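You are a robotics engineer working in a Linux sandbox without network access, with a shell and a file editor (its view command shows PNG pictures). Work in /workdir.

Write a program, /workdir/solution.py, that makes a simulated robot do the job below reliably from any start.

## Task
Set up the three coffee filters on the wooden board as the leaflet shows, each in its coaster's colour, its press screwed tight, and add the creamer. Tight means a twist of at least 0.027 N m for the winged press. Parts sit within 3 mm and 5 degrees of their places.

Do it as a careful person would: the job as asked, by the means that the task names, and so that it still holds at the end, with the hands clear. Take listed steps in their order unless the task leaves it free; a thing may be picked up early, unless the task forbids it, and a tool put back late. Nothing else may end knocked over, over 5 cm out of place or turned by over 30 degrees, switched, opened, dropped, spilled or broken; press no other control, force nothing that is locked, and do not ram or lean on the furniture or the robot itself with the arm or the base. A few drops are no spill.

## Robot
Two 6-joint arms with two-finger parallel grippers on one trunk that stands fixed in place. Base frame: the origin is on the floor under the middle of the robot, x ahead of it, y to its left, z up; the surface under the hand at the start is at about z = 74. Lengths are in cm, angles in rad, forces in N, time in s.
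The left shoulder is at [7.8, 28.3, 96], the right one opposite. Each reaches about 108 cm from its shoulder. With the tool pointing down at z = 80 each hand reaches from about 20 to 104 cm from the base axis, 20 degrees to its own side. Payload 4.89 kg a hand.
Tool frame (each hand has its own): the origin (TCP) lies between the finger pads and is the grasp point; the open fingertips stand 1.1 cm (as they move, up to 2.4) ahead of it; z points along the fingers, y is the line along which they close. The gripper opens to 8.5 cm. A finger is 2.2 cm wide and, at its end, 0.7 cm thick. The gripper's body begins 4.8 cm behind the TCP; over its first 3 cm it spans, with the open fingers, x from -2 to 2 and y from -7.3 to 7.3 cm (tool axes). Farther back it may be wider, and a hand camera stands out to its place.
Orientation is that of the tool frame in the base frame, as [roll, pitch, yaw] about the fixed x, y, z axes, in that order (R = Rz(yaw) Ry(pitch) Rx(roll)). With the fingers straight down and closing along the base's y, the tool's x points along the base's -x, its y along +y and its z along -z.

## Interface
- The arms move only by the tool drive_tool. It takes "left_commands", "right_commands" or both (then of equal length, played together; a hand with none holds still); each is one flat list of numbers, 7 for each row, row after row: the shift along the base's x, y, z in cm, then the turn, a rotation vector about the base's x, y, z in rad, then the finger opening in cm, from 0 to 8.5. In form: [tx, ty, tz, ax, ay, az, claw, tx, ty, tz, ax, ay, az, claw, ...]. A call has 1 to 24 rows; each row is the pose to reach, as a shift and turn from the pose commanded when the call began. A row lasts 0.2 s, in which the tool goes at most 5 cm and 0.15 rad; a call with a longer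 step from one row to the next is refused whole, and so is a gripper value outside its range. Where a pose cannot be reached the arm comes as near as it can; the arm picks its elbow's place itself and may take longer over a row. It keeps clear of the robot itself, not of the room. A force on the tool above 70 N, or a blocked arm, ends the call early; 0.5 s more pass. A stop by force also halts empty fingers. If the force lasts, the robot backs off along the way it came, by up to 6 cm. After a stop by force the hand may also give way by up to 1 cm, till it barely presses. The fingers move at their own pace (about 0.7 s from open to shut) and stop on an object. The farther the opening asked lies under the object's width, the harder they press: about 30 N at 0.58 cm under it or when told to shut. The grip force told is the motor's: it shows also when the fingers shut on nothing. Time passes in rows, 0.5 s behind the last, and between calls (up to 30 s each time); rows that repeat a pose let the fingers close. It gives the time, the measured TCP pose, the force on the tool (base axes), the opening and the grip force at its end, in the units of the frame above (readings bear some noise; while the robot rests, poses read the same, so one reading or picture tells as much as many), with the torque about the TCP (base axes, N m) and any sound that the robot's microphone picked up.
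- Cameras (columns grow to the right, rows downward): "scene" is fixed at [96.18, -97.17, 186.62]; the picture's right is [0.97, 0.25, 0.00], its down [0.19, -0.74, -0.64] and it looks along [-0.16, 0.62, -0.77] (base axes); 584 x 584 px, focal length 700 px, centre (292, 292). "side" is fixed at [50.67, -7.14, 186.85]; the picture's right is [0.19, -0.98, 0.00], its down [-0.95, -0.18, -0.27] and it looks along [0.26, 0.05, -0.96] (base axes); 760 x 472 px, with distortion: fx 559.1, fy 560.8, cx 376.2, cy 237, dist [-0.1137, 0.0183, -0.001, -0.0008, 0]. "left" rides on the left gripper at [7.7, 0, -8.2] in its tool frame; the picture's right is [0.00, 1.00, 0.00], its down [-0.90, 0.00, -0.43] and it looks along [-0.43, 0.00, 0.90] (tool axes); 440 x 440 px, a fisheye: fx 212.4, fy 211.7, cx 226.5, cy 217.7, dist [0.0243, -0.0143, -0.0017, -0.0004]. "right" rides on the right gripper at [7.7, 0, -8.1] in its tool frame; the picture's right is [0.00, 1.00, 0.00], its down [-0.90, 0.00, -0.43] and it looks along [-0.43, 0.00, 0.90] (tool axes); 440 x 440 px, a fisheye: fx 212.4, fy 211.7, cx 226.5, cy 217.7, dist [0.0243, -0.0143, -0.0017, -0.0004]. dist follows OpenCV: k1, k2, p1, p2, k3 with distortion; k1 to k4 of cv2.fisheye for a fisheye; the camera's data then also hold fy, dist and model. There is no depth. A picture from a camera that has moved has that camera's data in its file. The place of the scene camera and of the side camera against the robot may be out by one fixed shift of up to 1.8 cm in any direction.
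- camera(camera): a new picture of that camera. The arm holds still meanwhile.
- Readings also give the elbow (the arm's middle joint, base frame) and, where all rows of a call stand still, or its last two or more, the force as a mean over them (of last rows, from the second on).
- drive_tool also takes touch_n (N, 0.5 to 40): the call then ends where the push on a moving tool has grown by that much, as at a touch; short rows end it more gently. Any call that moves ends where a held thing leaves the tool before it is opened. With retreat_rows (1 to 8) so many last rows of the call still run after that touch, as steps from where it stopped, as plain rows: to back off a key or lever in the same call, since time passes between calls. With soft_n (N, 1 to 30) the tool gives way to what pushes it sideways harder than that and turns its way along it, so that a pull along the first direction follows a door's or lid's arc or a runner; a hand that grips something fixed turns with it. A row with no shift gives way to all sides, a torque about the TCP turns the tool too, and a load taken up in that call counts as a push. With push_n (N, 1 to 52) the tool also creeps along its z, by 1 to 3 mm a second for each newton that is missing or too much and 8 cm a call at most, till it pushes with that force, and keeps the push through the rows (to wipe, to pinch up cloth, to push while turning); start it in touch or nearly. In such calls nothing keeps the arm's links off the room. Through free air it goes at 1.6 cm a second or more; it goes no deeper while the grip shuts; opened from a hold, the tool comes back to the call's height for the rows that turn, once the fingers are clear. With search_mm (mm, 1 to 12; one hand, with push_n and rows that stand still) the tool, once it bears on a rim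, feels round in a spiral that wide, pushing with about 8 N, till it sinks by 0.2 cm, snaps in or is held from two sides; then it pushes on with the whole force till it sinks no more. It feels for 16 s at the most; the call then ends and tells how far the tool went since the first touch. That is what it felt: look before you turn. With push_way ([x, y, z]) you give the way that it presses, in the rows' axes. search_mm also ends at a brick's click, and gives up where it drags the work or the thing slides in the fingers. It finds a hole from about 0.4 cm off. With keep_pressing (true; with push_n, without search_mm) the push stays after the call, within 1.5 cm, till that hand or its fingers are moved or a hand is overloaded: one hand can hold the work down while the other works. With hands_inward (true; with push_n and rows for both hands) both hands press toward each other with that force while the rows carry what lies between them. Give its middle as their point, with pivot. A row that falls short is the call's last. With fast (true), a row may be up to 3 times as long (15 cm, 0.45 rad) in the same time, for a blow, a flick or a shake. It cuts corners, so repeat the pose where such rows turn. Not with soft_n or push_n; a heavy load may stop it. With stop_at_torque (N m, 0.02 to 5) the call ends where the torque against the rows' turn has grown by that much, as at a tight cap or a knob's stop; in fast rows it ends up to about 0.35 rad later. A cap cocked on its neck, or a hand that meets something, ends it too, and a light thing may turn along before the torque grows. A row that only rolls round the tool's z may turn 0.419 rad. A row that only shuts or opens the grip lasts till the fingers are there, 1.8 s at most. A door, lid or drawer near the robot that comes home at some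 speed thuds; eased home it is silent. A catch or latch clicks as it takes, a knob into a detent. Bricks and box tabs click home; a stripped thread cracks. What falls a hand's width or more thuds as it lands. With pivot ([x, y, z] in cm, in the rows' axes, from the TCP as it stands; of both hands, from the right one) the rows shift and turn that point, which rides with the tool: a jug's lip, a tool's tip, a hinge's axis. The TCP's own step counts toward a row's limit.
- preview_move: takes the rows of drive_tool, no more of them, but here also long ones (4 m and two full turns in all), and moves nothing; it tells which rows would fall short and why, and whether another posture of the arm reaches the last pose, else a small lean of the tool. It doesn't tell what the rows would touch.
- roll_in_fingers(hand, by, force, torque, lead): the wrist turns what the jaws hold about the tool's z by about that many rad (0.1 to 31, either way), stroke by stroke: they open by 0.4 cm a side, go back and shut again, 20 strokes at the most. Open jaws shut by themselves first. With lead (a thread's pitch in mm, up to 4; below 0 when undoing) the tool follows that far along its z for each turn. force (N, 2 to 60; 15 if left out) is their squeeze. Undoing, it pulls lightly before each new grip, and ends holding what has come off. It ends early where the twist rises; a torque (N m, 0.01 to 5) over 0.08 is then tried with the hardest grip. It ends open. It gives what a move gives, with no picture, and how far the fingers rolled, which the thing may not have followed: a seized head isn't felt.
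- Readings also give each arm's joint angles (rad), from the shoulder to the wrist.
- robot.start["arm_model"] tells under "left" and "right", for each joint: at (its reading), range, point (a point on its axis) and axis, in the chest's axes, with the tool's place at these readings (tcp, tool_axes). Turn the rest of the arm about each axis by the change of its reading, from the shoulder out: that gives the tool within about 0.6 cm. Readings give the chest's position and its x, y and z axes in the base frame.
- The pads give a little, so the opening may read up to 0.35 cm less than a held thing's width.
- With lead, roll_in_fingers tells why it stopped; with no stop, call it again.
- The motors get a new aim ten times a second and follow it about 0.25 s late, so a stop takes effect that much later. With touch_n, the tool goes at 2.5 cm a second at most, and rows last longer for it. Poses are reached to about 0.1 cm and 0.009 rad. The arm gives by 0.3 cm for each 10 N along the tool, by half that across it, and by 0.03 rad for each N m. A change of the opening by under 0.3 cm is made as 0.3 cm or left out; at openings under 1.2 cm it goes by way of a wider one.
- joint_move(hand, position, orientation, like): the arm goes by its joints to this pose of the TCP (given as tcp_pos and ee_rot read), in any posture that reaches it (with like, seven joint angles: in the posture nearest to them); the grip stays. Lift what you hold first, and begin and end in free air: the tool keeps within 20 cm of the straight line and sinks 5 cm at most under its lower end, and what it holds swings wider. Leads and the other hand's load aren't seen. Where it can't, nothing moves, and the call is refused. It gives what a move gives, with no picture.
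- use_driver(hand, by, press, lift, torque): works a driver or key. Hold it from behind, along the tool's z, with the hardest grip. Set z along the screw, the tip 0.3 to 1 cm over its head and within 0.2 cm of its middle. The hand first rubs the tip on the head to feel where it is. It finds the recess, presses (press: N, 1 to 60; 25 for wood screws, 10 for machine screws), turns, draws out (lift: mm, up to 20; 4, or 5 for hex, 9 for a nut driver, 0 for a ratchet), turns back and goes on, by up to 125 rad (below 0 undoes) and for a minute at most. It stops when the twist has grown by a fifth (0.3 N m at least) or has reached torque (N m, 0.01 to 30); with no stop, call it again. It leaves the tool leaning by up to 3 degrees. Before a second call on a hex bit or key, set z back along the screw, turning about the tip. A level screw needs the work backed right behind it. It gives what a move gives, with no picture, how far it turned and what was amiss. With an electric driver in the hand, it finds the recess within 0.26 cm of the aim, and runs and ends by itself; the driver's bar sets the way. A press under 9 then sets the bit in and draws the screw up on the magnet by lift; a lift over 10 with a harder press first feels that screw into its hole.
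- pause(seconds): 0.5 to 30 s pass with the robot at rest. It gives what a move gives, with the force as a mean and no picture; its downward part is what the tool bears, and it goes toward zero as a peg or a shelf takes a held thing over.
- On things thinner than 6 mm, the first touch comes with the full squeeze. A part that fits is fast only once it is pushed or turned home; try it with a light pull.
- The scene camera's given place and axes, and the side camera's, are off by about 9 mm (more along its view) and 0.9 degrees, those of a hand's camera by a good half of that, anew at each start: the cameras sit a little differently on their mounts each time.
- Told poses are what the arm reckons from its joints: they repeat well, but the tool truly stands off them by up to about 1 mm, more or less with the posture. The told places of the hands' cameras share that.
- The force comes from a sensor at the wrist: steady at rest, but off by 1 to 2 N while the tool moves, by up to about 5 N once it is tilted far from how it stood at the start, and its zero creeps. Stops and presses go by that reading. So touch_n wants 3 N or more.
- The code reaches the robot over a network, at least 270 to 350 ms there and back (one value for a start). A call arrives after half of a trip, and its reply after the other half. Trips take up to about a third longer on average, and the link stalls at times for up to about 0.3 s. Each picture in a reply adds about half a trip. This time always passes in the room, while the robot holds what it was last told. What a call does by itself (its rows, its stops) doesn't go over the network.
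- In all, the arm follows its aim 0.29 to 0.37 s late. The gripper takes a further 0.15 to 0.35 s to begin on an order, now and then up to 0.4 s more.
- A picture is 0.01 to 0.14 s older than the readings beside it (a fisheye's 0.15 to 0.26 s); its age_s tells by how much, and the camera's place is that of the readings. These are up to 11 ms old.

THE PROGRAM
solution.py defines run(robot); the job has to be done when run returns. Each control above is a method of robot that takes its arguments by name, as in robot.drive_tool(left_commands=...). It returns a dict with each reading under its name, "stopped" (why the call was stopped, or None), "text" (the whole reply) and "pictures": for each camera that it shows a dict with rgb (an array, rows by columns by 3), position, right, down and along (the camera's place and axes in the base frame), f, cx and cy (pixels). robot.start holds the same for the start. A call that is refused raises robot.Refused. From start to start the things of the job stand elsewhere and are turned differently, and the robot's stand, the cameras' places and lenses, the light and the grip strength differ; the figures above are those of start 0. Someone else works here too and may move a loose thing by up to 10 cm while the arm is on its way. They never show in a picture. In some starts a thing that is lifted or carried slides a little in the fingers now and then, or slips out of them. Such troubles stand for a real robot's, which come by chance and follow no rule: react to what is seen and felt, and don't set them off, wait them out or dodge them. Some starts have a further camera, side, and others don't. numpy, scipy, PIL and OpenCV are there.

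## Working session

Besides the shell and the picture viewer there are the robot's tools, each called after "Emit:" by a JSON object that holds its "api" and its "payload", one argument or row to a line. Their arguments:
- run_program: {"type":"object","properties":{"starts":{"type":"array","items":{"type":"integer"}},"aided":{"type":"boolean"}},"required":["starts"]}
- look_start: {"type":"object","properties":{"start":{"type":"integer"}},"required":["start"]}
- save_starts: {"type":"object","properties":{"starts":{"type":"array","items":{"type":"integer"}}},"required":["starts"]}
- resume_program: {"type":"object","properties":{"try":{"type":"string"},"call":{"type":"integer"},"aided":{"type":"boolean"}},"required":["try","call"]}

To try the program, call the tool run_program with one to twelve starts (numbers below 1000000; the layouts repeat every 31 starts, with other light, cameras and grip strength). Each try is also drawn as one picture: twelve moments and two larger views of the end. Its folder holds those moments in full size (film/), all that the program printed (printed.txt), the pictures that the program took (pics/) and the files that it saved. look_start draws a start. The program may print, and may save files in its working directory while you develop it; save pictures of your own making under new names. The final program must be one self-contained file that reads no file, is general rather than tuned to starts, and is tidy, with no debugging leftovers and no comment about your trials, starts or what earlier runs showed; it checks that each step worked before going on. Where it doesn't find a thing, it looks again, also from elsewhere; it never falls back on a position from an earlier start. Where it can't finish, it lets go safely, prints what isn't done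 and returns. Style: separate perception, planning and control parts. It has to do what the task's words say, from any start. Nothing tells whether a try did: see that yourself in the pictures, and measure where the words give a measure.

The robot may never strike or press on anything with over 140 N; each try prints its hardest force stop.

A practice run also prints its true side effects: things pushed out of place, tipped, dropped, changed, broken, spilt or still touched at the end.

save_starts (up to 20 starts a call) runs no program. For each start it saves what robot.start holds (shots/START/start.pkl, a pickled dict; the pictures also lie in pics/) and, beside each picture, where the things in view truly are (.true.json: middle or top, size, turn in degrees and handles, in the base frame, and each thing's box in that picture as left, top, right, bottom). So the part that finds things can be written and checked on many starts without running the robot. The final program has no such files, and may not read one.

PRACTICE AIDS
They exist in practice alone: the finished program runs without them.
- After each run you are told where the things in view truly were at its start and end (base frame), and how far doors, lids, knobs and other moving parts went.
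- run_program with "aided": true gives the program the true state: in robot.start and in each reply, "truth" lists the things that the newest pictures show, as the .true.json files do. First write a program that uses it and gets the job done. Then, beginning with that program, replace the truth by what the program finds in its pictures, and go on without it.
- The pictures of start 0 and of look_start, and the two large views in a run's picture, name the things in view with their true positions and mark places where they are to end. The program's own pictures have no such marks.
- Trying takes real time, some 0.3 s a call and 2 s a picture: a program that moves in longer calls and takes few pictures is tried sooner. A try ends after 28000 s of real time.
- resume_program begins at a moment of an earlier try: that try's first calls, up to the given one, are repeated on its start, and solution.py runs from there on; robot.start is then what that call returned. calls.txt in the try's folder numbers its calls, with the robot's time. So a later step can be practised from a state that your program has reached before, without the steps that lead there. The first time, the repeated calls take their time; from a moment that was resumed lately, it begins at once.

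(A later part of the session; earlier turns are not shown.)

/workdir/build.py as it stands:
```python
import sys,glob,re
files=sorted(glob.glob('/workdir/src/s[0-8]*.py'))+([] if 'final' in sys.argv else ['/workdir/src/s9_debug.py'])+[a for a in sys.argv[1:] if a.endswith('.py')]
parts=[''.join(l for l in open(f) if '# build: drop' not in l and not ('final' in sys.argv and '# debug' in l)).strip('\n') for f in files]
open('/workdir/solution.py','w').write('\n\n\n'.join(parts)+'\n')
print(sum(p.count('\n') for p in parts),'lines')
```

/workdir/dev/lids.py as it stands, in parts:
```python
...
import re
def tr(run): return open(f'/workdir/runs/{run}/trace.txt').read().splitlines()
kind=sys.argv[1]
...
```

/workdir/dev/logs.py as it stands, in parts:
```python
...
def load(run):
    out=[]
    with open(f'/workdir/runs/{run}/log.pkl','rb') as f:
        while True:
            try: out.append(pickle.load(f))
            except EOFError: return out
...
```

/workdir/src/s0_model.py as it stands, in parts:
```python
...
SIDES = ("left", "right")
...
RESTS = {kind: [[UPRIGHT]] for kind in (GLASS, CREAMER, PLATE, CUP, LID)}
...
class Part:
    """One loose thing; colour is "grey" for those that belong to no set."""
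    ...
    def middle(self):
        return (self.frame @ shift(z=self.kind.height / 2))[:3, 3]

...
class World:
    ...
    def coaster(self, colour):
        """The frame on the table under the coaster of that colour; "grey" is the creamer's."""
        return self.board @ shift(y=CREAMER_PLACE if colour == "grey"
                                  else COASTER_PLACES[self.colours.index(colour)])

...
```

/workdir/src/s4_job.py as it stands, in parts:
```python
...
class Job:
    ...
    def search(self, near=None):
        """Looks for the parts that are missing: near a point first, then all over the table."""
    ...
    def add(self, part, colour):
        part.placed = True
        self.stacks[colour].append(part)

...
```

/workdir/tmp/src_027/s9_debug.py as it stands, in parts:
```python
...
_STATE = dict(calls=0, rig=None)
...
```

```bash
cd /workdir && ls tmp/*.py | tr '\n' ' '; grep -l "resume\|RESUME" tmp/*.py dev/*.py *.py 2>/dev/null; grep -n "INJECT gold lid" -A3 runs/028_start37/trace.txt | cut -c1-150; grep "LOOK 22[4-6]" runs/028_start37/trace.txt; grep -n "no hand" runs/028_start{37,41,44}/trace.txt | awk -F: '!s[$1]++' | cut -c1-120; grep "lid of the blue filter: no hand" runs/028_start48/trace.txt | head -1
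```

```text
tmp/edit.py tmp/exp_cream.py tmp/exp_lid.py tmp/exp_press.py tmp/exp_twist.py tmp/inject.py tmp/mont.py tmp/p1.py tmp/p10.py tmp/p2.py tmp/p3.py tmp/p4.py tmp/p5.py tmp/p6.py tmp/p7.py tmp/p8.py tmp/p9.py tmp/stats.py 1198:[ 864  2042.5] PRINT INJECT gold lid at [74.9  3.9 97.4] lean 0
1199-[ 865  2044.1] L 1  [74.91  3.93 97.43] [-20.  -0.  -0.] w 0.8 0.76 0.1 F [ 0.5 -0.1  0.3] Tz 0.01   follow<go<bring<set_up
1200-[ 865  2044.1] PRINT trouble with the lid of the gold filter: it slipped out of the fingers
1201-[ 866  2045.9] L 1  [74.91  3.93 97.43] [-20.  -0.  -0.] w 2.4 2.35 0.0 F [0.5 0.3 0.7] Tz 0.01   open_to<free_hand<recover<attempt
[ 917  2167.3] LOOK 224 left look_at<circle_round<search<inspect
[ 919  2172.1] LOOK 225 left look_at<circle_round<search<inspect
[ 922  2184.3] LOOK 226 left look_at<circle_round<search<inspect
runs/028_start37/trace.txt:1248:[ 904  2127.4] PRINT trouble with the lid of the gold filter: no hand can take the part 
runs/028_start41/trace.txt:1133:[ 809  1870.6] PRINT trouble with the lid of the blue filter: no hand can take the part 
runs/028_start44/trace.txt:179:[ 150   346.3] PRINT trouble with the creamer: no hand can take the part where it seems t
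[1562  5809.9] PRINT trouble with the lid of the blue filter: no hand can take the part where it seems to be
```

```bash
cd /workdir/dev && cat > mkresume.py <<'EOF'
"""dev only: python3 mkresume.py run:call ... -> tmp/resume.py, which restores the Job's knowledge at those moments"""
from logs import *
import re
states={}
for a in sys.argv[1:]:
    run,call=a.split(':'); call=int(call); L=load(run); T=open(f'/workdir/runs/{run}/trace.txt').readlines()
    upto=[l for l in T if int(l[1:5])<=call]; time=float(upto[-1][5:13])
    look=int([l for l in upto if ' LOOK ' in l][-1].split('LOOK')[1].split()[0]); r=L[look]
    tight=[m.group(1) for l in upto if (m:=re.search(r"done: screwing the (\w+)",l))]
    states[time]=dict(board=r['board'].tolist(),leaflet=r['leaflet'].tolist(),colours=tuple(r['colours']),tight=tight,side=r['side'],
        parts=[(n,c,f.tolist(),p) for n,c,f,p in r['parts']],mounts={s:next(x['mount'] for x in L[::-1] if x['side']==s).tolist() for s in SIDES})
open('/workdir/tmp/resume.py','w').write('_STATES = '+repr(states)+'''


def _restore(self):
    _STATE["rig"] = self.rig
    s = _STATES[min(_STATES, key=lambda t: abs(t - self.rig.state["time_s"]))]
    w, kinds = self.world, {k.name: k for k in RESTS}
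    w.board, w.leaflet, w.colours = np.array(s["board"]), np.array(s["leaflet"]), s["colours"]
    self.mounts = {k: np.array(v) for k, v in s["mounts"].items()}
    self.tight, self.busy = set(s["tight"]), s["side"]
    for n, c, f, placed in sorted(s["parts"], key=lambda p: p[2][2][3]):
        w.parts.append(Part(kinds[n], c, np.array(f)))
        if placed:
            self.add(w.parts[-1], min(self.stacks, key=lambda t: np.linalg.norm(w.coaster(t)[:2, 3] - w.parts[-1].middle[:2])))


Job.get_bearings = _restore
''')
EOF
export OMP_NUM_THREADS=1; python3 mkresume.py 028_start37:904 028_start41:809 028_start44:150 && cd .. && python3 build.py tmp/resume.py
```

```text
2474 lines
```

Emit:
{"api": "resume_program", "payload": {
  "try": "028_start37",
  "call": 904,
  "aided": true
}}

```text
start 37: the program ran to its end; ended at 2555 s after 182 calls; force stops 0; side effects: none; picture: runs/029_start37/film.png
truly, at the start (base frame, cm): short glass middle [103.3, 28.0, 77.8], turned -127.0 degrees; red drip plate middle [88.5, 9.2, 74.9], turned 75.0 degrees; red brewing cup middle [88.1, -21.7, 76.7], turned -17.0 degrees; red phin lid middle [70.9, 41.4, 75.9], turned -107.0 degrees; short glass middle [92.7, 37.5, 77.8], turned -65.0 degrees; gold drip plate middle [88.8, -2.8, 74.9], turned -102.0 degrees; gold brewing cup middle [57.1, -13.2, 76.7], turned 33.0 degrees; gold phin lid middle [56.6, 12.9, 75.9], turned 92.0 degrees; short glass middle [60.5, 4.3, 77.8], turned 136.0 degrees; blue drip plate middle [89.2, 24.5, 74.9], turned -9.0 degrees; blue brewing cup middle [78.5, -25.2, 76.7], turned -91.0 degrees; blue phin lid middle [54.6, 21.8, 75.9], turned 139.0 degrees; china creamer middle [59.6, 37.8, 76.5], turned 125.0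 degrees; winged press middle [70.6, -26.3, 75.6], turned -101.0 degrees; winged press middle [84.7, -37.9, 75.6], turned 102.0 degrees; winged press middle [76.5, -38.7, 75.6], turned 84.0 degrees
truly, at the end (base frame, cm): short glass middle [73.1, -5.4, 79.6], turned -160.0 degrees; red drip plate middle [73.1, 15.5, 83.6], turned 158.0 degrees; red brewing cup middle [73.1, 15.5, 86.3], turned 89.0 degrees; red phin lid middle [73.0, 15.5, 90.3], turned -136.0 degrees; short glass middle [73.0, 5.0, 79.6], turned -112.0 degrees; gold drip plate middle [73.1, 5.1, 83.6], turned -93.0 degrees; gold brewing cup middle [73.1, 5.1, 86.3], turned 90.0 degrees; gold phin lid middle [73.0, 5.1, 90.3], turned 90.0 degrees; short glass middle [73.1, 15.4, 79.6], turned 144.0 degrees; blue drip plate middle [73.1, -5.4, 83.6], turned -168.0 degrees; blue brewing cup middle [73.0, -5.4, 86.3], turned 90.0 degrees; blue phin lid middle [73.0, -5.5, 90.3], turned -160.0 degrees; china creamer middle [73.0, -13.0, 78.3], turned 51.0 degrees; winged press middle [73.0, -5.4, 87.4], turned 147.0 degrees; winged press middle [73.1, 5.1, 87.4], turned 43.0 degrees; winged press middle [73.1, 15.5, 87.4], turned -79.0 degrees
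cpu 50.1 sim 2554.4
```

Emit:
{"api": "resume_program", "payload": {
  "try": "028_start41",
  "call": 809,
  "aided": true
}}

```text
start 41: the program ran to its end; ended at 2209 s after 150 calls; force stops 0; side effects: none; picture: runs/030_start41/film.png
truly, at the start (base frame, cm): short glass middle [103.1, 15.8, 77.8], turned 48.0 degrees; red drip plate middle [89.1, 6.1, 74.9], turned -169.0 degrees; red brewing cup middle [88.0, -51.2, 76.7], turned -163.0 degrees; red phin lid middle [74.2, 29.5, 75.9], turned 7.0 degrees; short glass middle [76.3, 43.8, 77.8], turned 161.0 degrees; gold drip plate middle [91.3, -19.3, 74.9], turned 0.0 degrees; gold brewing cup middle [53.2, -41.1, 76.7], turned -75.0 degrees; gold phin lid middle [87.7, 26.3, 75.9], turned -96.0 degrees; short glass middle [57.3, 15.2, 77.8], turned 161.0 degrees; blue drip plate middle [100.7, 31.3, 74.9], turned 75.0 degrees; blue brewing cup middle [57.5, -3.0, 76.7], turned -90.0 degrees; blue phin lid middle [72.0, 18.1, 75.9], turned 150.0 degrees; china creamer middle [96.4, 41.3, 76.5], turned -107.0 degrees; winged press middle [65.9, -35.4, 75.6], turned -132.0 degrees; winged press middle [71.1, -49.9, 75.6], turned -108.0 degrees; winged press middle [94.0, -28.9, 75.6], turned 22.0 degrees
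truly, at the end (base frame, cm): short glass middle [73.1, -5.0, 79.6], turned 15.0 degrees; red drip plate middle [73.0, 5.5, 83.6], turned 28.0 degrees; red brewing cup middle [72.9, 5.5, 86.3], turned 90.0 degrees; red phin lid middle [73.0, 5.5, 90.3], turned -21.0 degrees; short glass middle [73.1, -15.5, 79.6], turned -128.0 degrees; gold drip plate middle [73.0, -5.0, 83.6], turned 153.0 degrees; gold brewing cup middle [73.0, -5.0, 86.3], turned 89.0 degrees; gold phin lid middle [73.0, -5.0, 90.3], turned -142.0 degrees; short glass middle [73.1, 5.5, 79.6], turned 177.0 degrees; blue drip plate middle [73.1, -15.5, 83.6], turned 160.0 degrees; blue brewing cup middle [73.1, -15.6, 86.3], turned 90.0 degrees; blue phin lid middle [73.1, -15.5, 90.3], turned 167.0 degrees; china creamer middle [73.0, -23.1, 78.3], turned 144.0 degrees; winged press middle [72.9, 5.5, 87.4], turned 168.0 degrees; winged press middle [73.1, -15.6, 87.4], turned 174.0 degrees; winged press middle [73.0, -5.0, 87.4], turned 15.0 degrees
cpu 39.4 sim 2208.8
```

Emit:
{"api": "resume_program", "payload": {
  "try": "028_start44",
  "call": 150,
  "aided": true
}}

```text
start 44: the program ran to its end; ended at 1840 s after 663 calls; force stops 0; side effects: none; picture: runs/031_start44/film.png
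truly, at the start (base frame, cm): short glass middle [97.0, 31.8, 77.8], turned 58.0 degrees; red drip plate middle [89.1, 0.9, 74.9], turned -103.0 degrees; red brewing cup middle [95.3, -42.6, 76.7], turned 24.0 degrees; red phin lid middle [83.6, 31.0, 75.9], turned -122.0 degrees; short glass middle [94.0, 22.1, 77.8], turned -65.0 degrees; gold drip plate middle [86.0, -19.9, 74.9], turned -90.0 degrees; gold brewing cup middle [57.1, -29.6, 76.7], turned -166.0 degrees; gold phin lid middle [74.0, 39.9, 75.9], turned -3.0 degrees; short glass middle [81.3, 20.3, 77.8], turned -94.0 degrees; blue drip plate middle [87.9, 11.5, 74.9], turned 179.0 degrees; blue brewing cup middle [83.3, -30.8, 76.7], turned -168.0 degrees; blue phin lid middle [68.7, 25.3, 75.9], turned -15.0 degrees; china creamer middle [79.3, 49.3, 76.5], turned 25.0 degrees; winged press middle [70.7, -33.0, 75.6], turned 179.0 degrees; winged press middle [75.5, -46.7, 75.6], turned -104.0 degrees; winged press middle [59.7, -7.5, 75.6], turned 37.0 degrees
truly, at the end (base frame, cm): short glass middle [73.1, -10.5, 79.6], turned -19.0 degrees; red drip plate middle [73.0, 10.6, 83.6], turned 41.0 degrees; red brewing cup middle [73.1, 10.5, 86.3], turned 88.0 degrees; red phin lid middle [73.0, 10.5, 90.3], turned -92.0 degrees; short glass middle [73.1, 0.0, 79.6], turned -113.0 degrees; gold drip plate middle [73.2, 0.0, 83.6], turned -87.0 degrees; gold brewing cup middle [73.1, 0.0, 86.3], turned -91.0 degrees; gold phin lid middle [73.0, 0.0, 90.3], turned -68.0 degrees; short glass middle [73.1, 10.6, 79.6], turned -126.0 degrees; blue drip plate middle [73.0, -10.5, 83.6], turned -52.0 degrees; blue brewing cup middle [73.0, -10.4, 86.3], turned -92.0 degrees; blue phin lid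 middle [72.9, -10.4, 90.3], turned 31.0 degrees; china creamer middle [73.0, -18.0, 78.3], turned -121.0 degrees; winged press middle [73.1, 10.5, 87.4], turned 160.0 degrees; winged press middle [73.1, 0.0, 87.4], turned 79.0 degrees; winged press middle [73.0, -10.4, 87.4], turned 102.0 degrees
trouble with the creamer: it slipped out of the fingers
cpu 69.9 sim 1839.5
```

```bash
cd /workdir && rm -rf tmp/src_032 && cp -r src tmp/src_032 && python3 build.py final && python3 -m py_compile solution.py && python3 -m pyflakes solution.py 2>&1 | head; grep -n "debug\|_fault\|\.note\|truth\|open(" solution.py; awk 'length>120' solution.py | wc -l
```

```text
2304 lines
python3.13: No module named pyflakes
12
```

Emit:
{"api": "run_program", "payload": {
  "starts": [100,101,102,103,104,105,106,107,108,109]
}}

```text
start 100: the program ran to its end; ended at 1594 s after 691 calls; force stops 0; side effects: none; picture: runs/032_start100/film.png
truly, at the start (base frame, cm): short glass middle [94.9, 23.0, 77.8], turned -60.0 degrees; red drip plate middle [60.9, -4.2, 74.9], turned 4.0 degrees; red brewing cup middle [94.0, -26.0, 76.7], turned 88.0 degrees; red phin lid middle [83.0, 23.9, 75.9], turned 34.0 degrees; short glass middle [92.8, 44.4, 77.8], turned 48.0 degrees; gold drip plate middle [95.4, -15.4, 74.9], turned 8.0 degrees; gold brewing cup middle [81.0, -43.2, 76.7], turned 128.0 degrees; gold phin lid middle [97.9, -0.3, 75.9], turned 104.0 degrees; short glass middle [55.1, 6.5, 77.8], turned -148.0 degrees; blue drip plate middle [92.1, 10.0, 74.9], turned 87.0 degrees; blue brewing cup middle [78.3, -28.7, 76.7], turned -123.0 degrees; blue phin lid middle [74.8, 33.7, 75.9], turned -25.0 degrees; china creamer middle [74.9, 44.5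, 76.5], turned 72.0 degrees; winged press middle [107.1, -37.1, 75.6], turned 121.0 degrees; winged press middle [66.9, -38.1, 75.6], turned -180.0 degrees; winged press middle [96.8, -42.4, 75.6], turned -64.0 degrees
truly, at the end (base frame, cm): short glass middle [78.0, 0.0, 79.6], turned -106.0 degrees; red drip plate middle [78.0, 10.4, 83.6], turned 174.0 degrees; red brewing cup middle [77.9, 10.4, 86.3], turned -76.0 degrees; red phin lid middle [77.9, 10.5, 90.3], turned 19.0 degrees; short glass middle [78.0, -10.5, 79.6], turned -74.0 degrees; gold drip plate middle [78.1, 0.1, 83.6], turned 109.0 degrees; gold brewing cup middle [78.0, 0.1, 86.3], turned -91.0 degrees; gold phin lid middle [78.0, 0.0, 90.3], turned 150.0 degrees; short glass middle [78.0, 10.4, 79.6], turned -121.0 degrees; blue drip plate middle [77.9, -10.5, 83.6], turned -152.0 degrees; blue brewing cup middle [77.9, -10.6, 86.3], turned 90.0 degrees; blue phin lid middle [78.0, -10.5, 90.3], turned -100.0 degrees; china creamer middle [78.0, -18.0, 78.3], turned -47.0 degrees; winged press middle [77.9, -10.6, 87.4], turned 163.0 degrees; winged press middle [77.9, 10.4, 87.4], turned -179.0 degrees; winged press middle [78.0, 0.1, 87.4], turned 107.0 degrees
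done: the glass of the red filter
done: the glass of the gold filter
done: the creamer
done: the glass of the blue filter
done: the drip plate of the red filter
done: the drip plate of the gold filter
done: the drip plate of the blue filter
the red cup is no longer where it was
the table has changed
done: the cup of the red filter
done: the cup of the gold filter
done: the cup of the blue filter
done: the press of the red filter
done: screwing the red filter's press tight
done: the press of the gold filter
done: screwing the gold filter's press tight
done: the press of the blue filter
done: screwing the blue filter's press tight
done: the lid of the red filter
done: the lid of the gold filter
done: the lid of the blue filter

start 101: the program ran to its end; ended at 1427 s after 649 calls; force stops 0; side effects: none; picture: runs/032_start101/film.png
truly, at the start (base frame, cm): short glass middle [87.3, 20.9, 77.8], turned -27.0 degrees; red drip plate middle [92.1, -12.6, 74.9], turned -98.0 degrees; red brewing cup middle [95.4, -36.8, 76.7], turned -84.0 degrees; red phin lid middle [77.4, 23.2, 75.9], turned 157.0 degrees; short glass middle [68.5, 33.7, 77.8], turned -32.0 degrees; gold drip plate middle [91.8, -26.1, 74.9], turned 167.0 degrees; gold brewing cup middle [99.1, -47.6, 76.7], turned -124.0 degrees; gold phin lid middle [63.0, 18.1, 75.9], turned 20.0 degrees; short glass middle [76.4, 13.8, 77.8], turned 144.0 degrees; blue drip plate middle [93.4, 2.3, 74.9], turned -104.0 degrees; blue brewing cup middle [59.7, -27.0, 76.7], turned 76.0 degrees; blue phin lid middle [96.4, 35.9, 75.9], turned -88.0 degrees; china creamer middle [82.2, 32.4, 76.5], turned -96.0 degrees; winged press middle [84.4, -53.9, 75.6], turned -176.0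 degrees; winged press middle [71.2, -47.7, 75.6], turned 123.0 degrees; winged press middle [78.6, -39.1, 75.6], turned 145.0 degrees
truly, at the end (base frame, cm): short glass middle [78.1, -10.0, 79.6], turned -78.0 degrees; red drip plate middle [78.1, 0.3, 83.6], turned -110.0 degrees; red brewing cup middle [78.0, 0.3, 86.3], turned -91.0 degrees; red phin lid middle [78.0, 0.4, 90.3], turned 111.0 degrees; short glass middle [78.1, -20.5, 79.6], turned -153.0 degrees; gold drip plate middle [78.1, -10.1, 83.6], turned -81.0 degrees; gold brewing cup middle [78.1, -10.1, 86.3], turned 90.0 degrees; gold phin lid middle [78.0, -10.1, 90.3], turned 80.0 degrees; short glass middle [78.1, 0.4, 79.6], turned 112.0 degrees; blue drip plate middle [78.1, -20.4, 83.6], turned -66.0 degrees; blue brewing cup middle [78.0, -20.5, 86.3], turned 90.0 degrees; blue phin lid middle [77.9, -20.4, 90.3], turned 152.0 degrees; china creamer middle [78.0, -28.0, 78.3], turned 160.0 degrees; winged press middle [78.0, -20.5, 87.4], turned -34.0 degrees; winged press middle [78.0, 0.3, 87.4], turned -119.0 degrees; winged press middle [78.1, -10.1, 87.4], turned 60.0 degrees
done: the glass of the red filter
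done: the glass of the gold filter
done: the creamer
done: the glass of the blue filter
done: the drip plate of the red filter
done: the drip plate of the gold filter
done: the drip plate of the blue filter
done: the cup of the red filter
done: the cup of the gold filter
done: the cup of the blue filter
done: the press of the red filter
done: screwing the red filter's press tight
trouble with the press of the gold filter: it slipped out of the fingers
the press is not where it was
done: the press of the gold filter
done: screwing the gold filter's press tight
done: the press of the blue filter
done: screwing the blue filter's press tight
done: the lid of the red filter
done: the lid of the gold filter
done: the lid of the blue filter

start 102: the program ran to its end; ended at 1636 s after 694 calls; force stops 0; side effects: none; picture: runs/032_start102/film.png
truly, at the start (base frame, cm): short glass middle [86.5, 24.3, 77.8], turned 172.0 degrees; red drip plate middle [87.1, -1.8, 74.9], turned -92.0 degrees; red brewing cup middle [73.7, -25.6, 76.7], turned -46.0 degrees; red phin lid middle [74.6, 38.2, 75.9], turned -68.0 degrees; short glass middle [91.6, 53.5, 77.8], turned 145.0 degrees; gold drip plate middle [58.1, 2.0, 74.9], turned 132.0 degrees; gold brewing cup middle [62.6, -36.2, 76.7], turned -50.0 degrees; gold phin lid middle [58.7, 16.2, 75.9], turned 1.0 degrees; short glass middle [61.4, 35.9, 77.8], turned 24.0 degrees; blue drip plate middle [90.5, 13.7, 74.9], turned 140.0 degrees; blue brewing cup middle [91.8, -25.0, 76.7], turned -122.0 degrees; blue phin lid middle [95.6, 41.5, 75.9], turned -9.0 degrees; china creamer middle [79.5, 47.9, 76.5], turned -108.0 degrees; winged press middle [90.0, -11.2, 75.6], turned 41.0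 degrees; winged press middle [83.2, -21.5, 75.6], turned 51.0 degrees; winged press middle [71.8, -41.7, 75.6], turned -77.0 degrees
truly, at the end (base frame, cm): short glass middle [73.1, 15.5, 79.6], turned 123.0 degrees; red drip plate middle [73.0, 15.5, 83.6], turned -54.0 degrees; red brewing cup middle [73.1, 15.5, 86.3], turned 90.0 degrees; red phin lid middle [73.0, 15.5, 90.3], turned -128.0 degrees; short glass middle [73.0, -5.5, 79.6], turned 128.0 degrees; gold drip plate middle [72.9, 5.0, 83.6], turned -139.0 degrees; gold brewing cup middle [73.0, 4.9, 86.3], turned -89.0 degrees; gold phin lid middle [72.9, 5.0, 90.3], turned -44.0 degrees; short glass middle [73.0, 4.9, 79.6], turned -53.0 degrees; blue drip plate middle [73.0, -5.4, 83.6], turned -174.0 degrees; blue brewing cup middle [73.0, -5.3, 86.3], turned -91.0 degrees; blue phin lid middle [73.0, -5.4, 90.3], turned -113.0 degrees; china creamer middle [73.0, -13.0, 78.3], turned -167.0 degrees; winged press middle [73.1, 15.5, 87.4], turned 1.0 degrees; winged press middle [73.0, 4.9, 87.4], turned -14.0 degrees; winged press middle [73.0, -5.3, 87.4], turned 1.0 degrees
done: the glass of the red filter
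done: the glass of the gold filter
done: the creamer
done: the glass of the blue filter
done: the drip plate of the red filter
done: the drip plate of the gold filter
done: the drip plate of the blue filter
done: the cup of the red filter
done: the cup of the gold filter
done: the cup of the blue filter
done: the press of the red filter
done: screwing the red filter's press tight
done: the press of the gold filter
done: screwing the gold filter's press tight
done: the press of the blue filter
done: screwing the blue filter's press tight
done: the lid of the red filter
done: the lid of the gold filter
done: the lid of the blue filter

start 103: the program ran to its end; ended at 1276 s after 567 calls; force stops 0; side effects: none; picture: runs/032_start103/film.png
truly, at the start (base frame, cm): short glass middle [103.1, 15.8, 77.8], turned 48.0 degrees; red drip plate middle [89.1, 6.1, 74.9], turned -169.0 degrees; red brewing cup middle [88.0, -51.2, 76.7], turned -163.0 degrees; red phin lid middle [74.2, 29.5, 75.9], turned 7.0 degrees; short glass middle [76.3, 43.8, 77.8], turned 161.0 degrees; gold drip plate middle [91.3, -19.3, 74.9], turned 0.0 degrees; gold brewing cup middle [53.2, -41.1, 76.7], turned -75.0 degrees; gold phin lid middle [87.7, 26.3, 75.9], turned -96.0 degrees; short glass middle [57.3, 15.2, 77.8], turned 161.0 degrees; blue drip plate middle [100.7, 31.3, 74.9], turned 75.0 degrees; blue brewing cup middle [57.5, -3.0, 76.7], turned -90.0 degrees; blue phin lid middle [72.0, 18.1, 75.9], turned 150.0 degrees; china creamer middle [96.4, 41.3, 76.5], turned -107.0 degrees; winged press middle [65.9, -35.4, 75.6], turned -132.0 degrees; winged press middle [71.1, -49.9, 75.6], turned -108.0 degrees; winged press middle [94.0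, -28.9, 75.6], turned 22.0 degrees
truly, at the end (base frame, cm): short glass middle [111.2, 10.7, 77.8], turned 47.0 degrees; red drip plate middle [73.0, 5.5, 83.6], turned 20.0 degrees; red brewing cup middle [73.0, 5.4, 86.3], turned 89.0 degrees; red phin lid middle [73.0, 5.5, 90.3], turned 67.0 degrees; short glass middle [73.1, -5.0, 79.6], turned 83.0 degrees; gold drip plate middle [73.0, -5.0, 83.6], turned 81.0 degrees; gold brewing cup middle [73.1, -5.0, 86.3], turned 89.0 degrees; gold phin lid middle [73.0, -5.0, 90.3], turned -142.0 degrees; short glass middle [73.1, 5.5, 79.6], turned 145.0 degrees; blue drip plate middle [100.7, 31.3, 74.9], turned 75.0 degrees; blue brewing cup middle [57.5, -3.0, 76.7], turned -90.0 degrees; blue phin lid middle [72.0, 18.1, 75.9], turned 150.0 degrees; china creamer middle [73.0, -23.0, 78.3], turned 133.0 degrees; winged press middle [73.0, 5.4, 87.4], turned 74.0 degrees; winged press middle [71.1, -49.9, 75.6], turned -108.0 degrees; winged press middle [73.1, -5.0, 87.4], turned 31.0 degrees
done: the glass of the red filter
the glass is no longer where it was
the table has changed
done: the glass of the gold filter
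done: the creamer
trouble with the glass of the blue filter: no hand can take the part where it seems to be
trouble with the glass of the blue filter: no hand can take the part where it seems to be
trouble with the glass of the blue filter: no hand can take the part where it seems to be
trouble with the glass of the blue filter: no hand can take the part where it seems to be
trouble with the glass of the blue filter: no hand can take the part where it seems to be
trouble with the glass of the blue filter: no hand can take the part where it seems to be
done: the drip plate of the red filter
done: the drip plate of the gold filter
done: the cup of the red filter
done: the cup of the gold filter
done: the press of the red filter
done: screwing the red filter's press tight
done: the press of the gold filter
done: screwing the gold filter's press tight
done: the lid of the red filter
done: the lid of the gold filter
NOT DONE: the glass of the blue filter, and what comes after it there

start 104: the program ran to its end; ended at 1466 s after 653 calls; force stops 0; side effects: none; picture: runs/032_start104/film.png
truly, at the start (base frame, cm): short glass middle [98.1, 32.0, 77.8], turned 87.0 degrees; red drip plate middle [87.7, 2.0, 74.9], turned 55.0 degrees; red brewing cup middle [76.5, -27.5, 76.7], turned 102.0 degrees; red phin lid middle [76.6, 35.6, 75.9], turned -174.0 degrees; short glass middle [55.8, 29.4, 77.8], turned -131.0 degrees; gold drip plate middle [89.3, -15.5, 74.9], turned -101.0 degrees; gold brewing cup middle [75.5, -48.1, 76.7], turned 176.0 degrees; gold phin lid middle [65.1, 49.0, 75.9], turned 66.0 degrees; short glass middle [59.5, 9.1, 77.8], turned -126.0 degrees; blue drip plate middle [88.4, 19.8, 74.9], turned 77.0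 degrees; blue brewing cup middle [50.8, -10.6, 76.7], turned 99.0 degrees; blue phin lid middle [66.5, 39.1, 75.9], turned 162.0 degrees; china creamer middle [90.5, 40.6, 76.5], turned -48.0 degrees; winged press middle [102.0, -31.6, 75.6], turned 174.0 degrees; winged press middle [55.0, -22.4, 75.6], turned 158.0 degrees; winged press middle [65.5, -41.4, 75.6], turned -37.0 degrees
truly, at the end (base frame, cm): short glass middle [73.1, -5.5, 79.6], turned 11.0 degrees; red drip plate middle [73.1, 15.5, 83.6], turned 142.0 degrees; red brewing cup middle [73.1, 15.4, 86.3], turned -91.0 degrees; red phin lid middle [73.0, 15.5, 90.3], turned -159.0 degrees; short glass middle [73.1, 4.9, 79.6], turned 171.0 degrees; gold drip plate middle [73.2, 4.9, 83.6], turned -123.0 degrees; gold brewing cup middle [73.1, 4.9, 86.3], turned -91.0 degrees; gold phin lid middle [73.1, 5.0, 90.3], turned -25.0 degrees; short glass middle [73.1, 15.4, 79.6], turned -128.0 degrees; blue drip plate middle [73.0, -5.5, 83.6], turned -79.0 degrees; blue brewing cup middle [72.9, -5.5, 86.3], turned -89.0 degrees; blue phin lid middle [73.0, -5.4, 90.3], turned -135.0 degrees; china creamer middle [73.0, -13.1, 78.3], turned 26.0 degrees; winged press middle [73.1, 15.4, 87.4], turned 12.0 degrees; winged press middle [73.1, 4.9, 87.4], turned -16.0 degrees; winged press middle [72.9, -5.5, 87.4], turned 77.0 degrees
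done: the glass of the red filter
done: the glass of the gold filter
done: the creamer
done: the glass of the blue filter
done: the drip plate of the red filter
trouble with the drip plate of the gold filter: it slipped out of the fingers
done: the drip plate of the gold filter
done: the drip plate of the blue filter
done: the cup of the red filter
done: the cup of the gold filter
done: the cup of the blue filter
done: the press of the red filter
done: screwing the red filter's press tight
done: the press of the gold filter
done: screwing the gold filter's press tight
done: the press of the blue filter
done: screwing the blue filter's press tight
done: the lid of the red filter
done: the lid of the gold filter
done: the lid of the blue filter

start 105: the program ran to its end; ended at 1589 s after 710 calls; force stops 0; side effects: none; picture: runs/032_start105/film.png
truly, at the start (base frame, cm): short glass middle [83.7, 35.3, 77.8], turned -3.0 degrees; red drip plate middle [84.7, -12.4, 74.9], turned -88.0 degrees; red brewing cup middle [73.5, -41.7, 76.7], turned 120.0 degrees; red phin lid middle [83.5, 22.4, 75.9], turned -25.0 degrees; short glass middle [51.6, 11.7, 77.8], turned -177.0 degrees; gold drip plate middle [85.9, -29.0, 74.9], turned -82.0 degrees; gold brewing cup middle [91.2, -53.3, 76.7], turned -99.0 degrees; gold phin lid middle [59.6, 1.7, 75.9], turned -83.0 degrees; short glass middle [96.2, 19.8, 77.8], turned -84.0 degrees; blue drip plate middle [86.5, -1.0, 74.9], turned -90.0 degrees; blue brewing cup middle [85.4, -63.7, 76.7], turned 71.0 degrees; blue phin lid middle [73.7, 19.3, 75.9], turned -138.0 degrees; china creamer middle [70.8, 34.4, 76.5], turned -43.0 degrees; winged press middle [82.4, -47.1, 75.6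], turned -117.0 degrees; winged press middle [104.1, -36.7, 75.6], turned 44.0 degrees; winged press middle [59.6, -21.0, 75.6], turned 5.0 degrees
truly, at the end (base frame, cm): short glass middle [73.1, -20.4, 79.6], turned -111.0 degrees; red drip plate middle [73.0, 0.5, 83.6], turned 39.0 degrees; red brewing cup middle [73.0, 0.5, 86.3], turned -89.0 degrees; red phin lid middle [73.0, 0.4, 90.3], turned 5.0 degrees; short glass middle [73.1, 0.5, 79.6], turned -120.0 degrees; gold drip plate middle [73.0, -10.0, 83.6], turned 106.0 degrees; gold brewing cup middle [73.1, -10.0, 86.3], turned 88.0 degrees; gold phin lid middle [73.0, -10.1, 90.3], turned -98.0 degrees; short glass middle [73.1, -10.0, 79.6], turned -147.0 degrees; blue drip plate middle [73.1, -20.5, 83.6], turned 69.0 degrees; blue brewing cup middle [73.2, -20.6, 86.3], turned -88.0 degrees; blue phin lid middle [73.1, -20.6, 90.3], turned 161.0 degrees; china creamer middle [73.1, -28.0, 78.3], turned -148.0 degrees; winged press middle [73.1, -10.0, 87.4], turned 148.0 degrees; winged press middle [73.2, -20.6, 87.4], turned 65.0 degrees; winged press middle [73.0, 0.5, 87.4], turned 107.0 degrees
done: the glass of the red filter
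done: the glass of the gold filter
done: the creamer
done: the glass of the blue filter
done: the drip plate of the red filter
done: the drip plate of the gold filter
done: the drip plate of the blue filter
done: the cup of the red filter
done: the cup of the gold filter
done: the cup of the blue filter
done: the press of the red filter
done: screwing the red filter's press tight
done: the press of the gold filter
done: screwing the gold filter's press tight
done: the press of the blue filter
done: screwing the blue filter's press tight
done: the lid of the red filter
done: the lid of the gold filter
done: the lid of the blue filter

start 106: the program ran to its end; ended at 1552 s after 680 calls; force stops 0; side effects: none; picture: runs/032_start106/film.png
truly, at the start (base frame, cm): short glass middle [97.0, 31.8, 77.8], turned 58.0 degrees; red drip plate middle [89.1, 0.9, 74.9], turned -103.0 degrees; red brewing cup middle [95.3, -42.6, 76.7], turned 24.0 degrees; red phin lid middle [83.6, 31.0, 75.9], turned -122.0 degrees; short glass middle [94.0, 22.1, 77.8], turned -65.0 degrees; gold drip plate middle [86.0, -19.9, 74.9], turned -90.0 degrees; gold brewing cup middle [57.1, -29.6, 76.7], turned -166.0 degrees; gold phin lid middle [74.0, 39.9, 75.9], turned -3.0 degrees; short glass middle [81.3, 20.3, 77.8], turned -94.0 degrees; blue drip plate middle [87.9, 11.5, 74.9], turned 179.0 degrees; blue brewing cup middle [83.3, -30.8, 76.7], turned -168.0 degrees; blue phin lid middle [68.7, 25.3, 75.9], turned -15.0 degrees; china creamer middle [79.3, 49.3, 76.5], turned 25.0 degrees; winged press middle [70.7, -33.0, 75.6], turned 179.0 degrees; winged press middle [75.5, -46.7, 75.6], turned -104.0 degrees; winged press middle [59.7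, -7.5, 75.6], turned 37.0 degrees
truly, at the end (base frame, cm): short glass middle [73.1, -10.5, 79.6], turned -19.0 degrees; red drip plate middle [73.0, 10.5, 83.6], turned 65.0 degrees; red brewing cup middle [73.0, 10.5, 86.3], turned -90.0 degrees; red phin lid middle [72.9, 10.5, 90.3], turned -64.0 degrees; short glass middle [73.0, -0.1, 79.6], turned -112.0 degrees; gold drip plate middle [73.0, -0.2, 83.6], turned 155.0 degrees; gold brewing cup middle [73.0, -0.1, 86.3], turned 89.0 degrees; gold phin lid middle [73.0, -0.1, 90.3], turned -98.0 degrees; short glass middle [73.1, 10.5, 79.6], turned -127.0 degrees; blue drip plate middle [73.0, -10.5, 83.6], turned -84.0 degrees; blue brewing cup middle [73.0, -10.5, 86.3], turned -91.0 degrees; blue phin lid middle [72.9, -10.5, 90.3], turned -59.0 degrees; china creamer middle [73.0, -18.0, 78.3], turned -94.0 degrees; winged press middle [73.0, 10.5, 87.4], turned 46.0 degrees; winged press middle [73.0, -10.5, 87.4], turned -178.0 degrees; winged press middle [73.0, -0.1, 87.4], turned 73.0 degrees
done: the glass of the red filter
done: the glass of the gold filter
done: the creamer
done: the glass of the blue filter
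done: the drip plate of the red filter
done: the drip plate of the gold filter
done: the drip plate of the blue filter
done: the cup of the red filter
done: the cup of the gold filter
done: the cup of the blue filter
done: the press of the red filter
done: screwing the red filter's press tight
done: the press of the gold filter
done: screwing the gold filter's press tight
done: the press of the blue filter
done: screwing the blue filter's press tight
the red lid is not where it was
done: the lid of the red filter
done: the lid of the gold filter
done: the lid of the blue filter

start 107: the program ran to its end; ended at 1570 s after 701 calls; force stops 0; side effects: none; picture: runs/032_start107/film.png
truly, at the start (base frame, cm): short glass middle [83.5, 29.0, 77.8], turned 144.0 degrees; red drip plate middle [88.1, -7.5, 74.9], turned -140.0 degrees; red brewing cup middle [95.7, -22.8, 76.7], turned -89.0 degrees; red phin lid middle [60.0, 35.8, 75.9], turned 102.0 degrees; short glass middle [70.9, 41.5, 77.8], turned -173.0 degrees; gold drip plate middle [58.9, -4.3, 74.9], turned 4.0 degrees; gold brewing cup middle [79.3, -28.0, 76.7], turned -55.0 degrees; gold phin lid middle [93.6, 33.7, 75.9], turned 169.0 degrees; short glass middle [52.2, 18.0, 77.8], turned 77.0 degrees; blue drip plate middle [87.4, 12.7, 74.9], turned 122.0 degrees; blue brewing cup middle [60.5, -19.3, 76.7], turned -177.0 degrees; blue phin lid middle [54.5, 6.1, 75.9], turned 155.0 degrees; china creamer middle [71.4, 26.0, 76.5], turned 25.0 degrees; winged press middle [96.1, -38.4, 75.6], turned 165.0 degrees; winged press middle [65.5, -30.8, 75.6], turned -54.0 degrees; winged press middle [86.0, -37.3, 75.6], turned 10.0 degrees
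truly, at the end (base frame, cm): short glass middle [73.1, 15.4, 79.6], turned 126.0 degrees; red drip plate middle [73.1, 15.5, 83.6], turned 6.0 degrees; red brewing cup middle [73.1, 15.5, 86.3], turned 89.0 degrees; red phin lid middle [73.0, 15.5, 90.3], turned 42.0 degrees; short glass middle [73.1, -5.5, 79.6], turned 124.0 degrees; gold drip plate middle [73.0, 5.0, 83.6], turned 90.0 degrees; gold brewing cup middle [73.1, 4.9, 86.3], turned 87.0 degrees; gold phin lid middle [73.0, 5.0, 90.3], turned 124.0 degrees; short glass middle [73.1, 5.0, 79.6], turned 45.0 degrees; blue drip plate middle [73.1, -5.6, 83.6], turned -141.0 degrees; blue brewing cup middle [73.1, -5.7, 86.3], turned -90.0 degrees; blue phin lid middle [73.0, -5.7, 90.3], turned 139.0 degrees; china creamer middle [73.0, -13.0, 78.3], turned -35.0 degrees; winged press middle [73.1, 15.5, 87.4], turned 162.0 degrees; winged press middle [73.1, 4.9, 87.4], turned 25.0 degrees; winged press middle [73.1, -5.7, 87.4], turned 108.0 degrees
done: the glass of the red filter
the glass is no longer where it was
the table has changed
done: the glass of the gold filter
done: the creamer
done: the glass of the blue filter
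done: the drip plate of the red filter
done: the drip plate of the gold filter
done: the drip plate of the blue filter
done: the cup of the red filter
done: the cup of the gold filter
done: the cup of the blue filter
done: the press of the red filter
done: screwing the red filter's press tight
done: the press of the gold filter
done: screwing the gold filter's press tight
done: the press of the blue filter
done: screwing the blue filter's press tight
done: the lid of the red filter
done: the lid of the gold filter
done: the lid of the blue filter

start 108: the program ran to its end; ended at 1681 s after 685 calls; force stops 0; side effects: none; picture: runs/032_start108/film.png
truly, at the start (base frame, cm): short glass middle [87.5, 27.0, 77.8], turned 120.0 degrees; red drip plate middle [86.8, 2.2, 74.9], turned -100.0 degrees; red brewing cup middle [76.7, -43.1, 76.7], turned 100.0 degrees; red phin lid middle [108.3, 32.5, 75.9], turned -93.0 degrees; short glass middle [75.8, 45.5, 77.8], turned -33.0 degrees; gold drip plate middle [86.6, -11.6, 74.9], turned 155.0 degrees; gold brewing cup middle [66.9, -34.3, 76.7], turned -26.0 degrees; gold phin lid middle [98.8, 30.7, 75.9], turned 115.0 degrees; short glass middle [73.5, 26.2, 77.8], turned 33.0 degrees; blue drip plate middle [89.8, 16.8, 74.9], turned -83.0 degrees; blue brewing cup middle [79.1, -25.9, 76.7], turned -162.0 degrees; blue phin lid middle [82.6, 36.3, 75.9], turned -94.0 degrees; china creamer middle [54.5, 21.4, 76.5], turned 140.0 degrees; winged press middle [56.2, -3.2, 75.6], turned 2.0 degrees; winged press middle [101.2, -29.2, 75.6], turned 160.0 degrees; winged press middle [89.1, -23.2, 75.6], turned -90.0 degrees
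truly, at the end (base frame, cm): short glass middle [73.0, 5.0, 79.6], turned 89.0 degrees; red drip plate middle [73.0, 15.5, 83.6], turned -4.0 degrees; red brewing cup middle [73.0, 15.5, 86.3], turned -91.0 degrees; red phin lid middle [73.0, 15.6, 90.3], turned 176.0 degrees; short glass middle [73.0, -5.5, 79.6], turned -125.0 degrees; gold drip plate middle [73.0, 5.0, 83.6], turned -60.0 degrees; gold brewing cup middle [73.1, 4.9, 86.3], turned 91.0 degrees; gold phin lid middle [73.0, 5.0, 90.3], turned 70.0 degrees; short glass middle [73.1, 15.4, 79.6], turned 30.0 degrees; blue drip plate middle [73.0, -5.5, 83.6], turned -100.0 degrees; blue brewing cup middle [73.0, -5.6, 86.3], turned -91.0 degrees; blue phin lid middle [73.0, -5.5, 90.3], turned 176.0 degrees; china creamer middle [73.0, -13.1, 78.3], turned 80.0 degrees; winged press middle [73.1, 4.9, 87.4], turned 169.0 degrees; winged press middle [73.0, 15.5, 87.4], turned 105.0 degrees; winged press middle [73.0, -5.6, 87.4], turned -58.0 degrees
done: the glass of the red filter
done: the glass of the gold filter
done: the creamer
done: the glass of the blue filter
done: the drip plate of the red filter
done: the drip plate of the gold filter
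done: the drip plate of the blue filter
done: the cup of the red filter
done: the cup of the gold filter
done: the cup of the blue filter
done: the press of the red filter
done: screwing the red filter's press tight
done: the press of the gold filter
done: screwing the gold filter's press tight
done: the press of the blue filter
done: screwing the blue filter's press tight
done: the lid of the red filter
done: the lid of the gold filter
done: the lid of the blue filter

start 109: the program ran to its end; ended at 1549 s after 678 calls; force stops 0; side effects: none; picture: runs/032_start109/film.png
truly, at the start (base frame, cm): short glass middle [107.0, 25.0, 77.8], turned -51.0 degrees; red drip plate middle [89.5, -12.2, 74.9], turned 135.0 degrees; red brewing cup middle [86.0, -36.1, 76.7], turned -52.0 degrees; red phin lid middle [79.1, 13.1, 75.9], turned -159.0 degrees; short glass middle [89.4, 30.0, 77.8], turned 157.0 degrees; gold drip plate middle [87.9, -24.3, 74.9], turned 90.0 degrees; gold brewing cup middle [86.9, -50.6, 76.7], turned 149.0 degrees; gold phin lid middle [60.5, 19.6, 75.9], turned -118.0 degrees; short glass middle [78.1, 38.0, 77.8], turned -119.0 degrees; blue drip plate middle [86.2, 0.5, 74.9], turned -101.0 degrees; blue brewing cup middle [58.2, -32.1, 76.7], turned -91.0 degrees; blue phin lid middle [60.6, -11.5, 75.9], turned -118.0 degrees; china creamer middle [105.1, 13.7, 76.5], turned 44.0 degrees; winged press middle [76.5, -38.8, 75.6], turned 150.0 degrees; winged press middle [55.8, -54.0, 75.6], turned -104.0 degrees; winged press middle [77.3, -50.4, 75.6], turned 142.0 degrees
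truly, at the end (base frame, cm): short glass middle [73.0, -20.6, 79.6], turned -100.0 degrees; red drip plate middle [73.1, 0.4, 83.6], turned -94.0 degrees; red brewing cup middle [73.1, 0.3, 86.3], turned 90.0 degrees; red phin lid middle [73.0, 0.4, 90.3], turned 156.0 degrees; short glass middle [73.0, 0.4, 79.6], turned -161.0 degrees; gold drip plate middle [73.1, -10.1, 83.6], turned -167.0 degrees; gold brewing cup middle [73.1, -10.2, 86.3], turned -91.0 degrees; gold phin lid middle [73.1, -10.1, 90.3], turned 166.0 degrees; short glass middle [73.1, -10.1, 79.6], turned 148.0 degrees; blue drip plate middle [73.0, -20.5, 83.6], turned -98.0 degrees; blue brewing cup middle [73.0, -20.6, 86.3], turned -89.0 degrees; blue phin lid middle [73.0, -20.5, 90.3], turned -133.0 degrees; china creamer middle [73.0, -28.1, 78.3], turned -4.0 degrees; winged press middle [73.1, -10.2, 87.4], turned 28.0 degrees; winged press middle [73.0, -20.6, 87.4], turned 62.0 degrees; winged press middle [73.1, 0.3, 87.4], turned 88.0 degrees
done: the glass of the red filter
done: the glass of the gold filter
the creamer is not where it was
the creamer is not where it was
done: the creamer
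done: the glass of the blue filter
done: the drip plate of the red filter
done: the drip plate of the gold filter
done: the drip plate of the blue filter
done: the cup of the red filter
done: the cup of the gold filter
done: the cup of the blue filter
done: the press of the red filter
done: screwing the red filter's press tight
done: the press of the gold filter
done: screwing the gold filter's press tight
done: the press of the blue filter
done: screwing the blue filter's press tight
done: the lid of the red filter
done: the lid of the gold filter
done: the lid of the blue filter
```

```bash
cd /workdir && ls && ls runs | tail -15 && ls runs/032_start100 && wc -l src/*.py && cat runs/032_start100/printed.txt | head -60
```

```text
__pycache__
build.py
dev
pics
runs
shots
solution.py
src
start0
tmp
028_start55
028_start56
029_start37
030_start41
031_start44
032_start100
032_start101
032_start102
032_start103
032_start104
032_start105
032_start106
032_start107
032_start108
032_start109
calls.txt
film
film.png
pics
printed.txt
solution.py
   468 src/s0_model.py
   533 src/s1_perception.py
   551 src/s2_planning.py
   175 src/s3_control.py
   596 src/s4_job.py
   151 src/s9_debug.py
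  2474 total
done: the glass of the red filter
done: the glass of the gold filter
done: the creamer
done: the glass of the blue filter
done: the drip plate of the red filter
done: the drip plate of the gold filter
done: the drip plate of the blue filter
the red cup is no longer where it was
the table has changed
done: the cup of the red filter
done: the cup of the gold filter
done: the cup of the blue filter
done: the press of the red filter
done: screwing the red filter's press tight
done: the press of the gold filter
done: screwing the gold filter's press tight
done: the press of the blue filter
done: screwing the blue filter's press tight
done: the lid of the red filter
done: the lid of the gold filter
done: the lid of the blue filter
```

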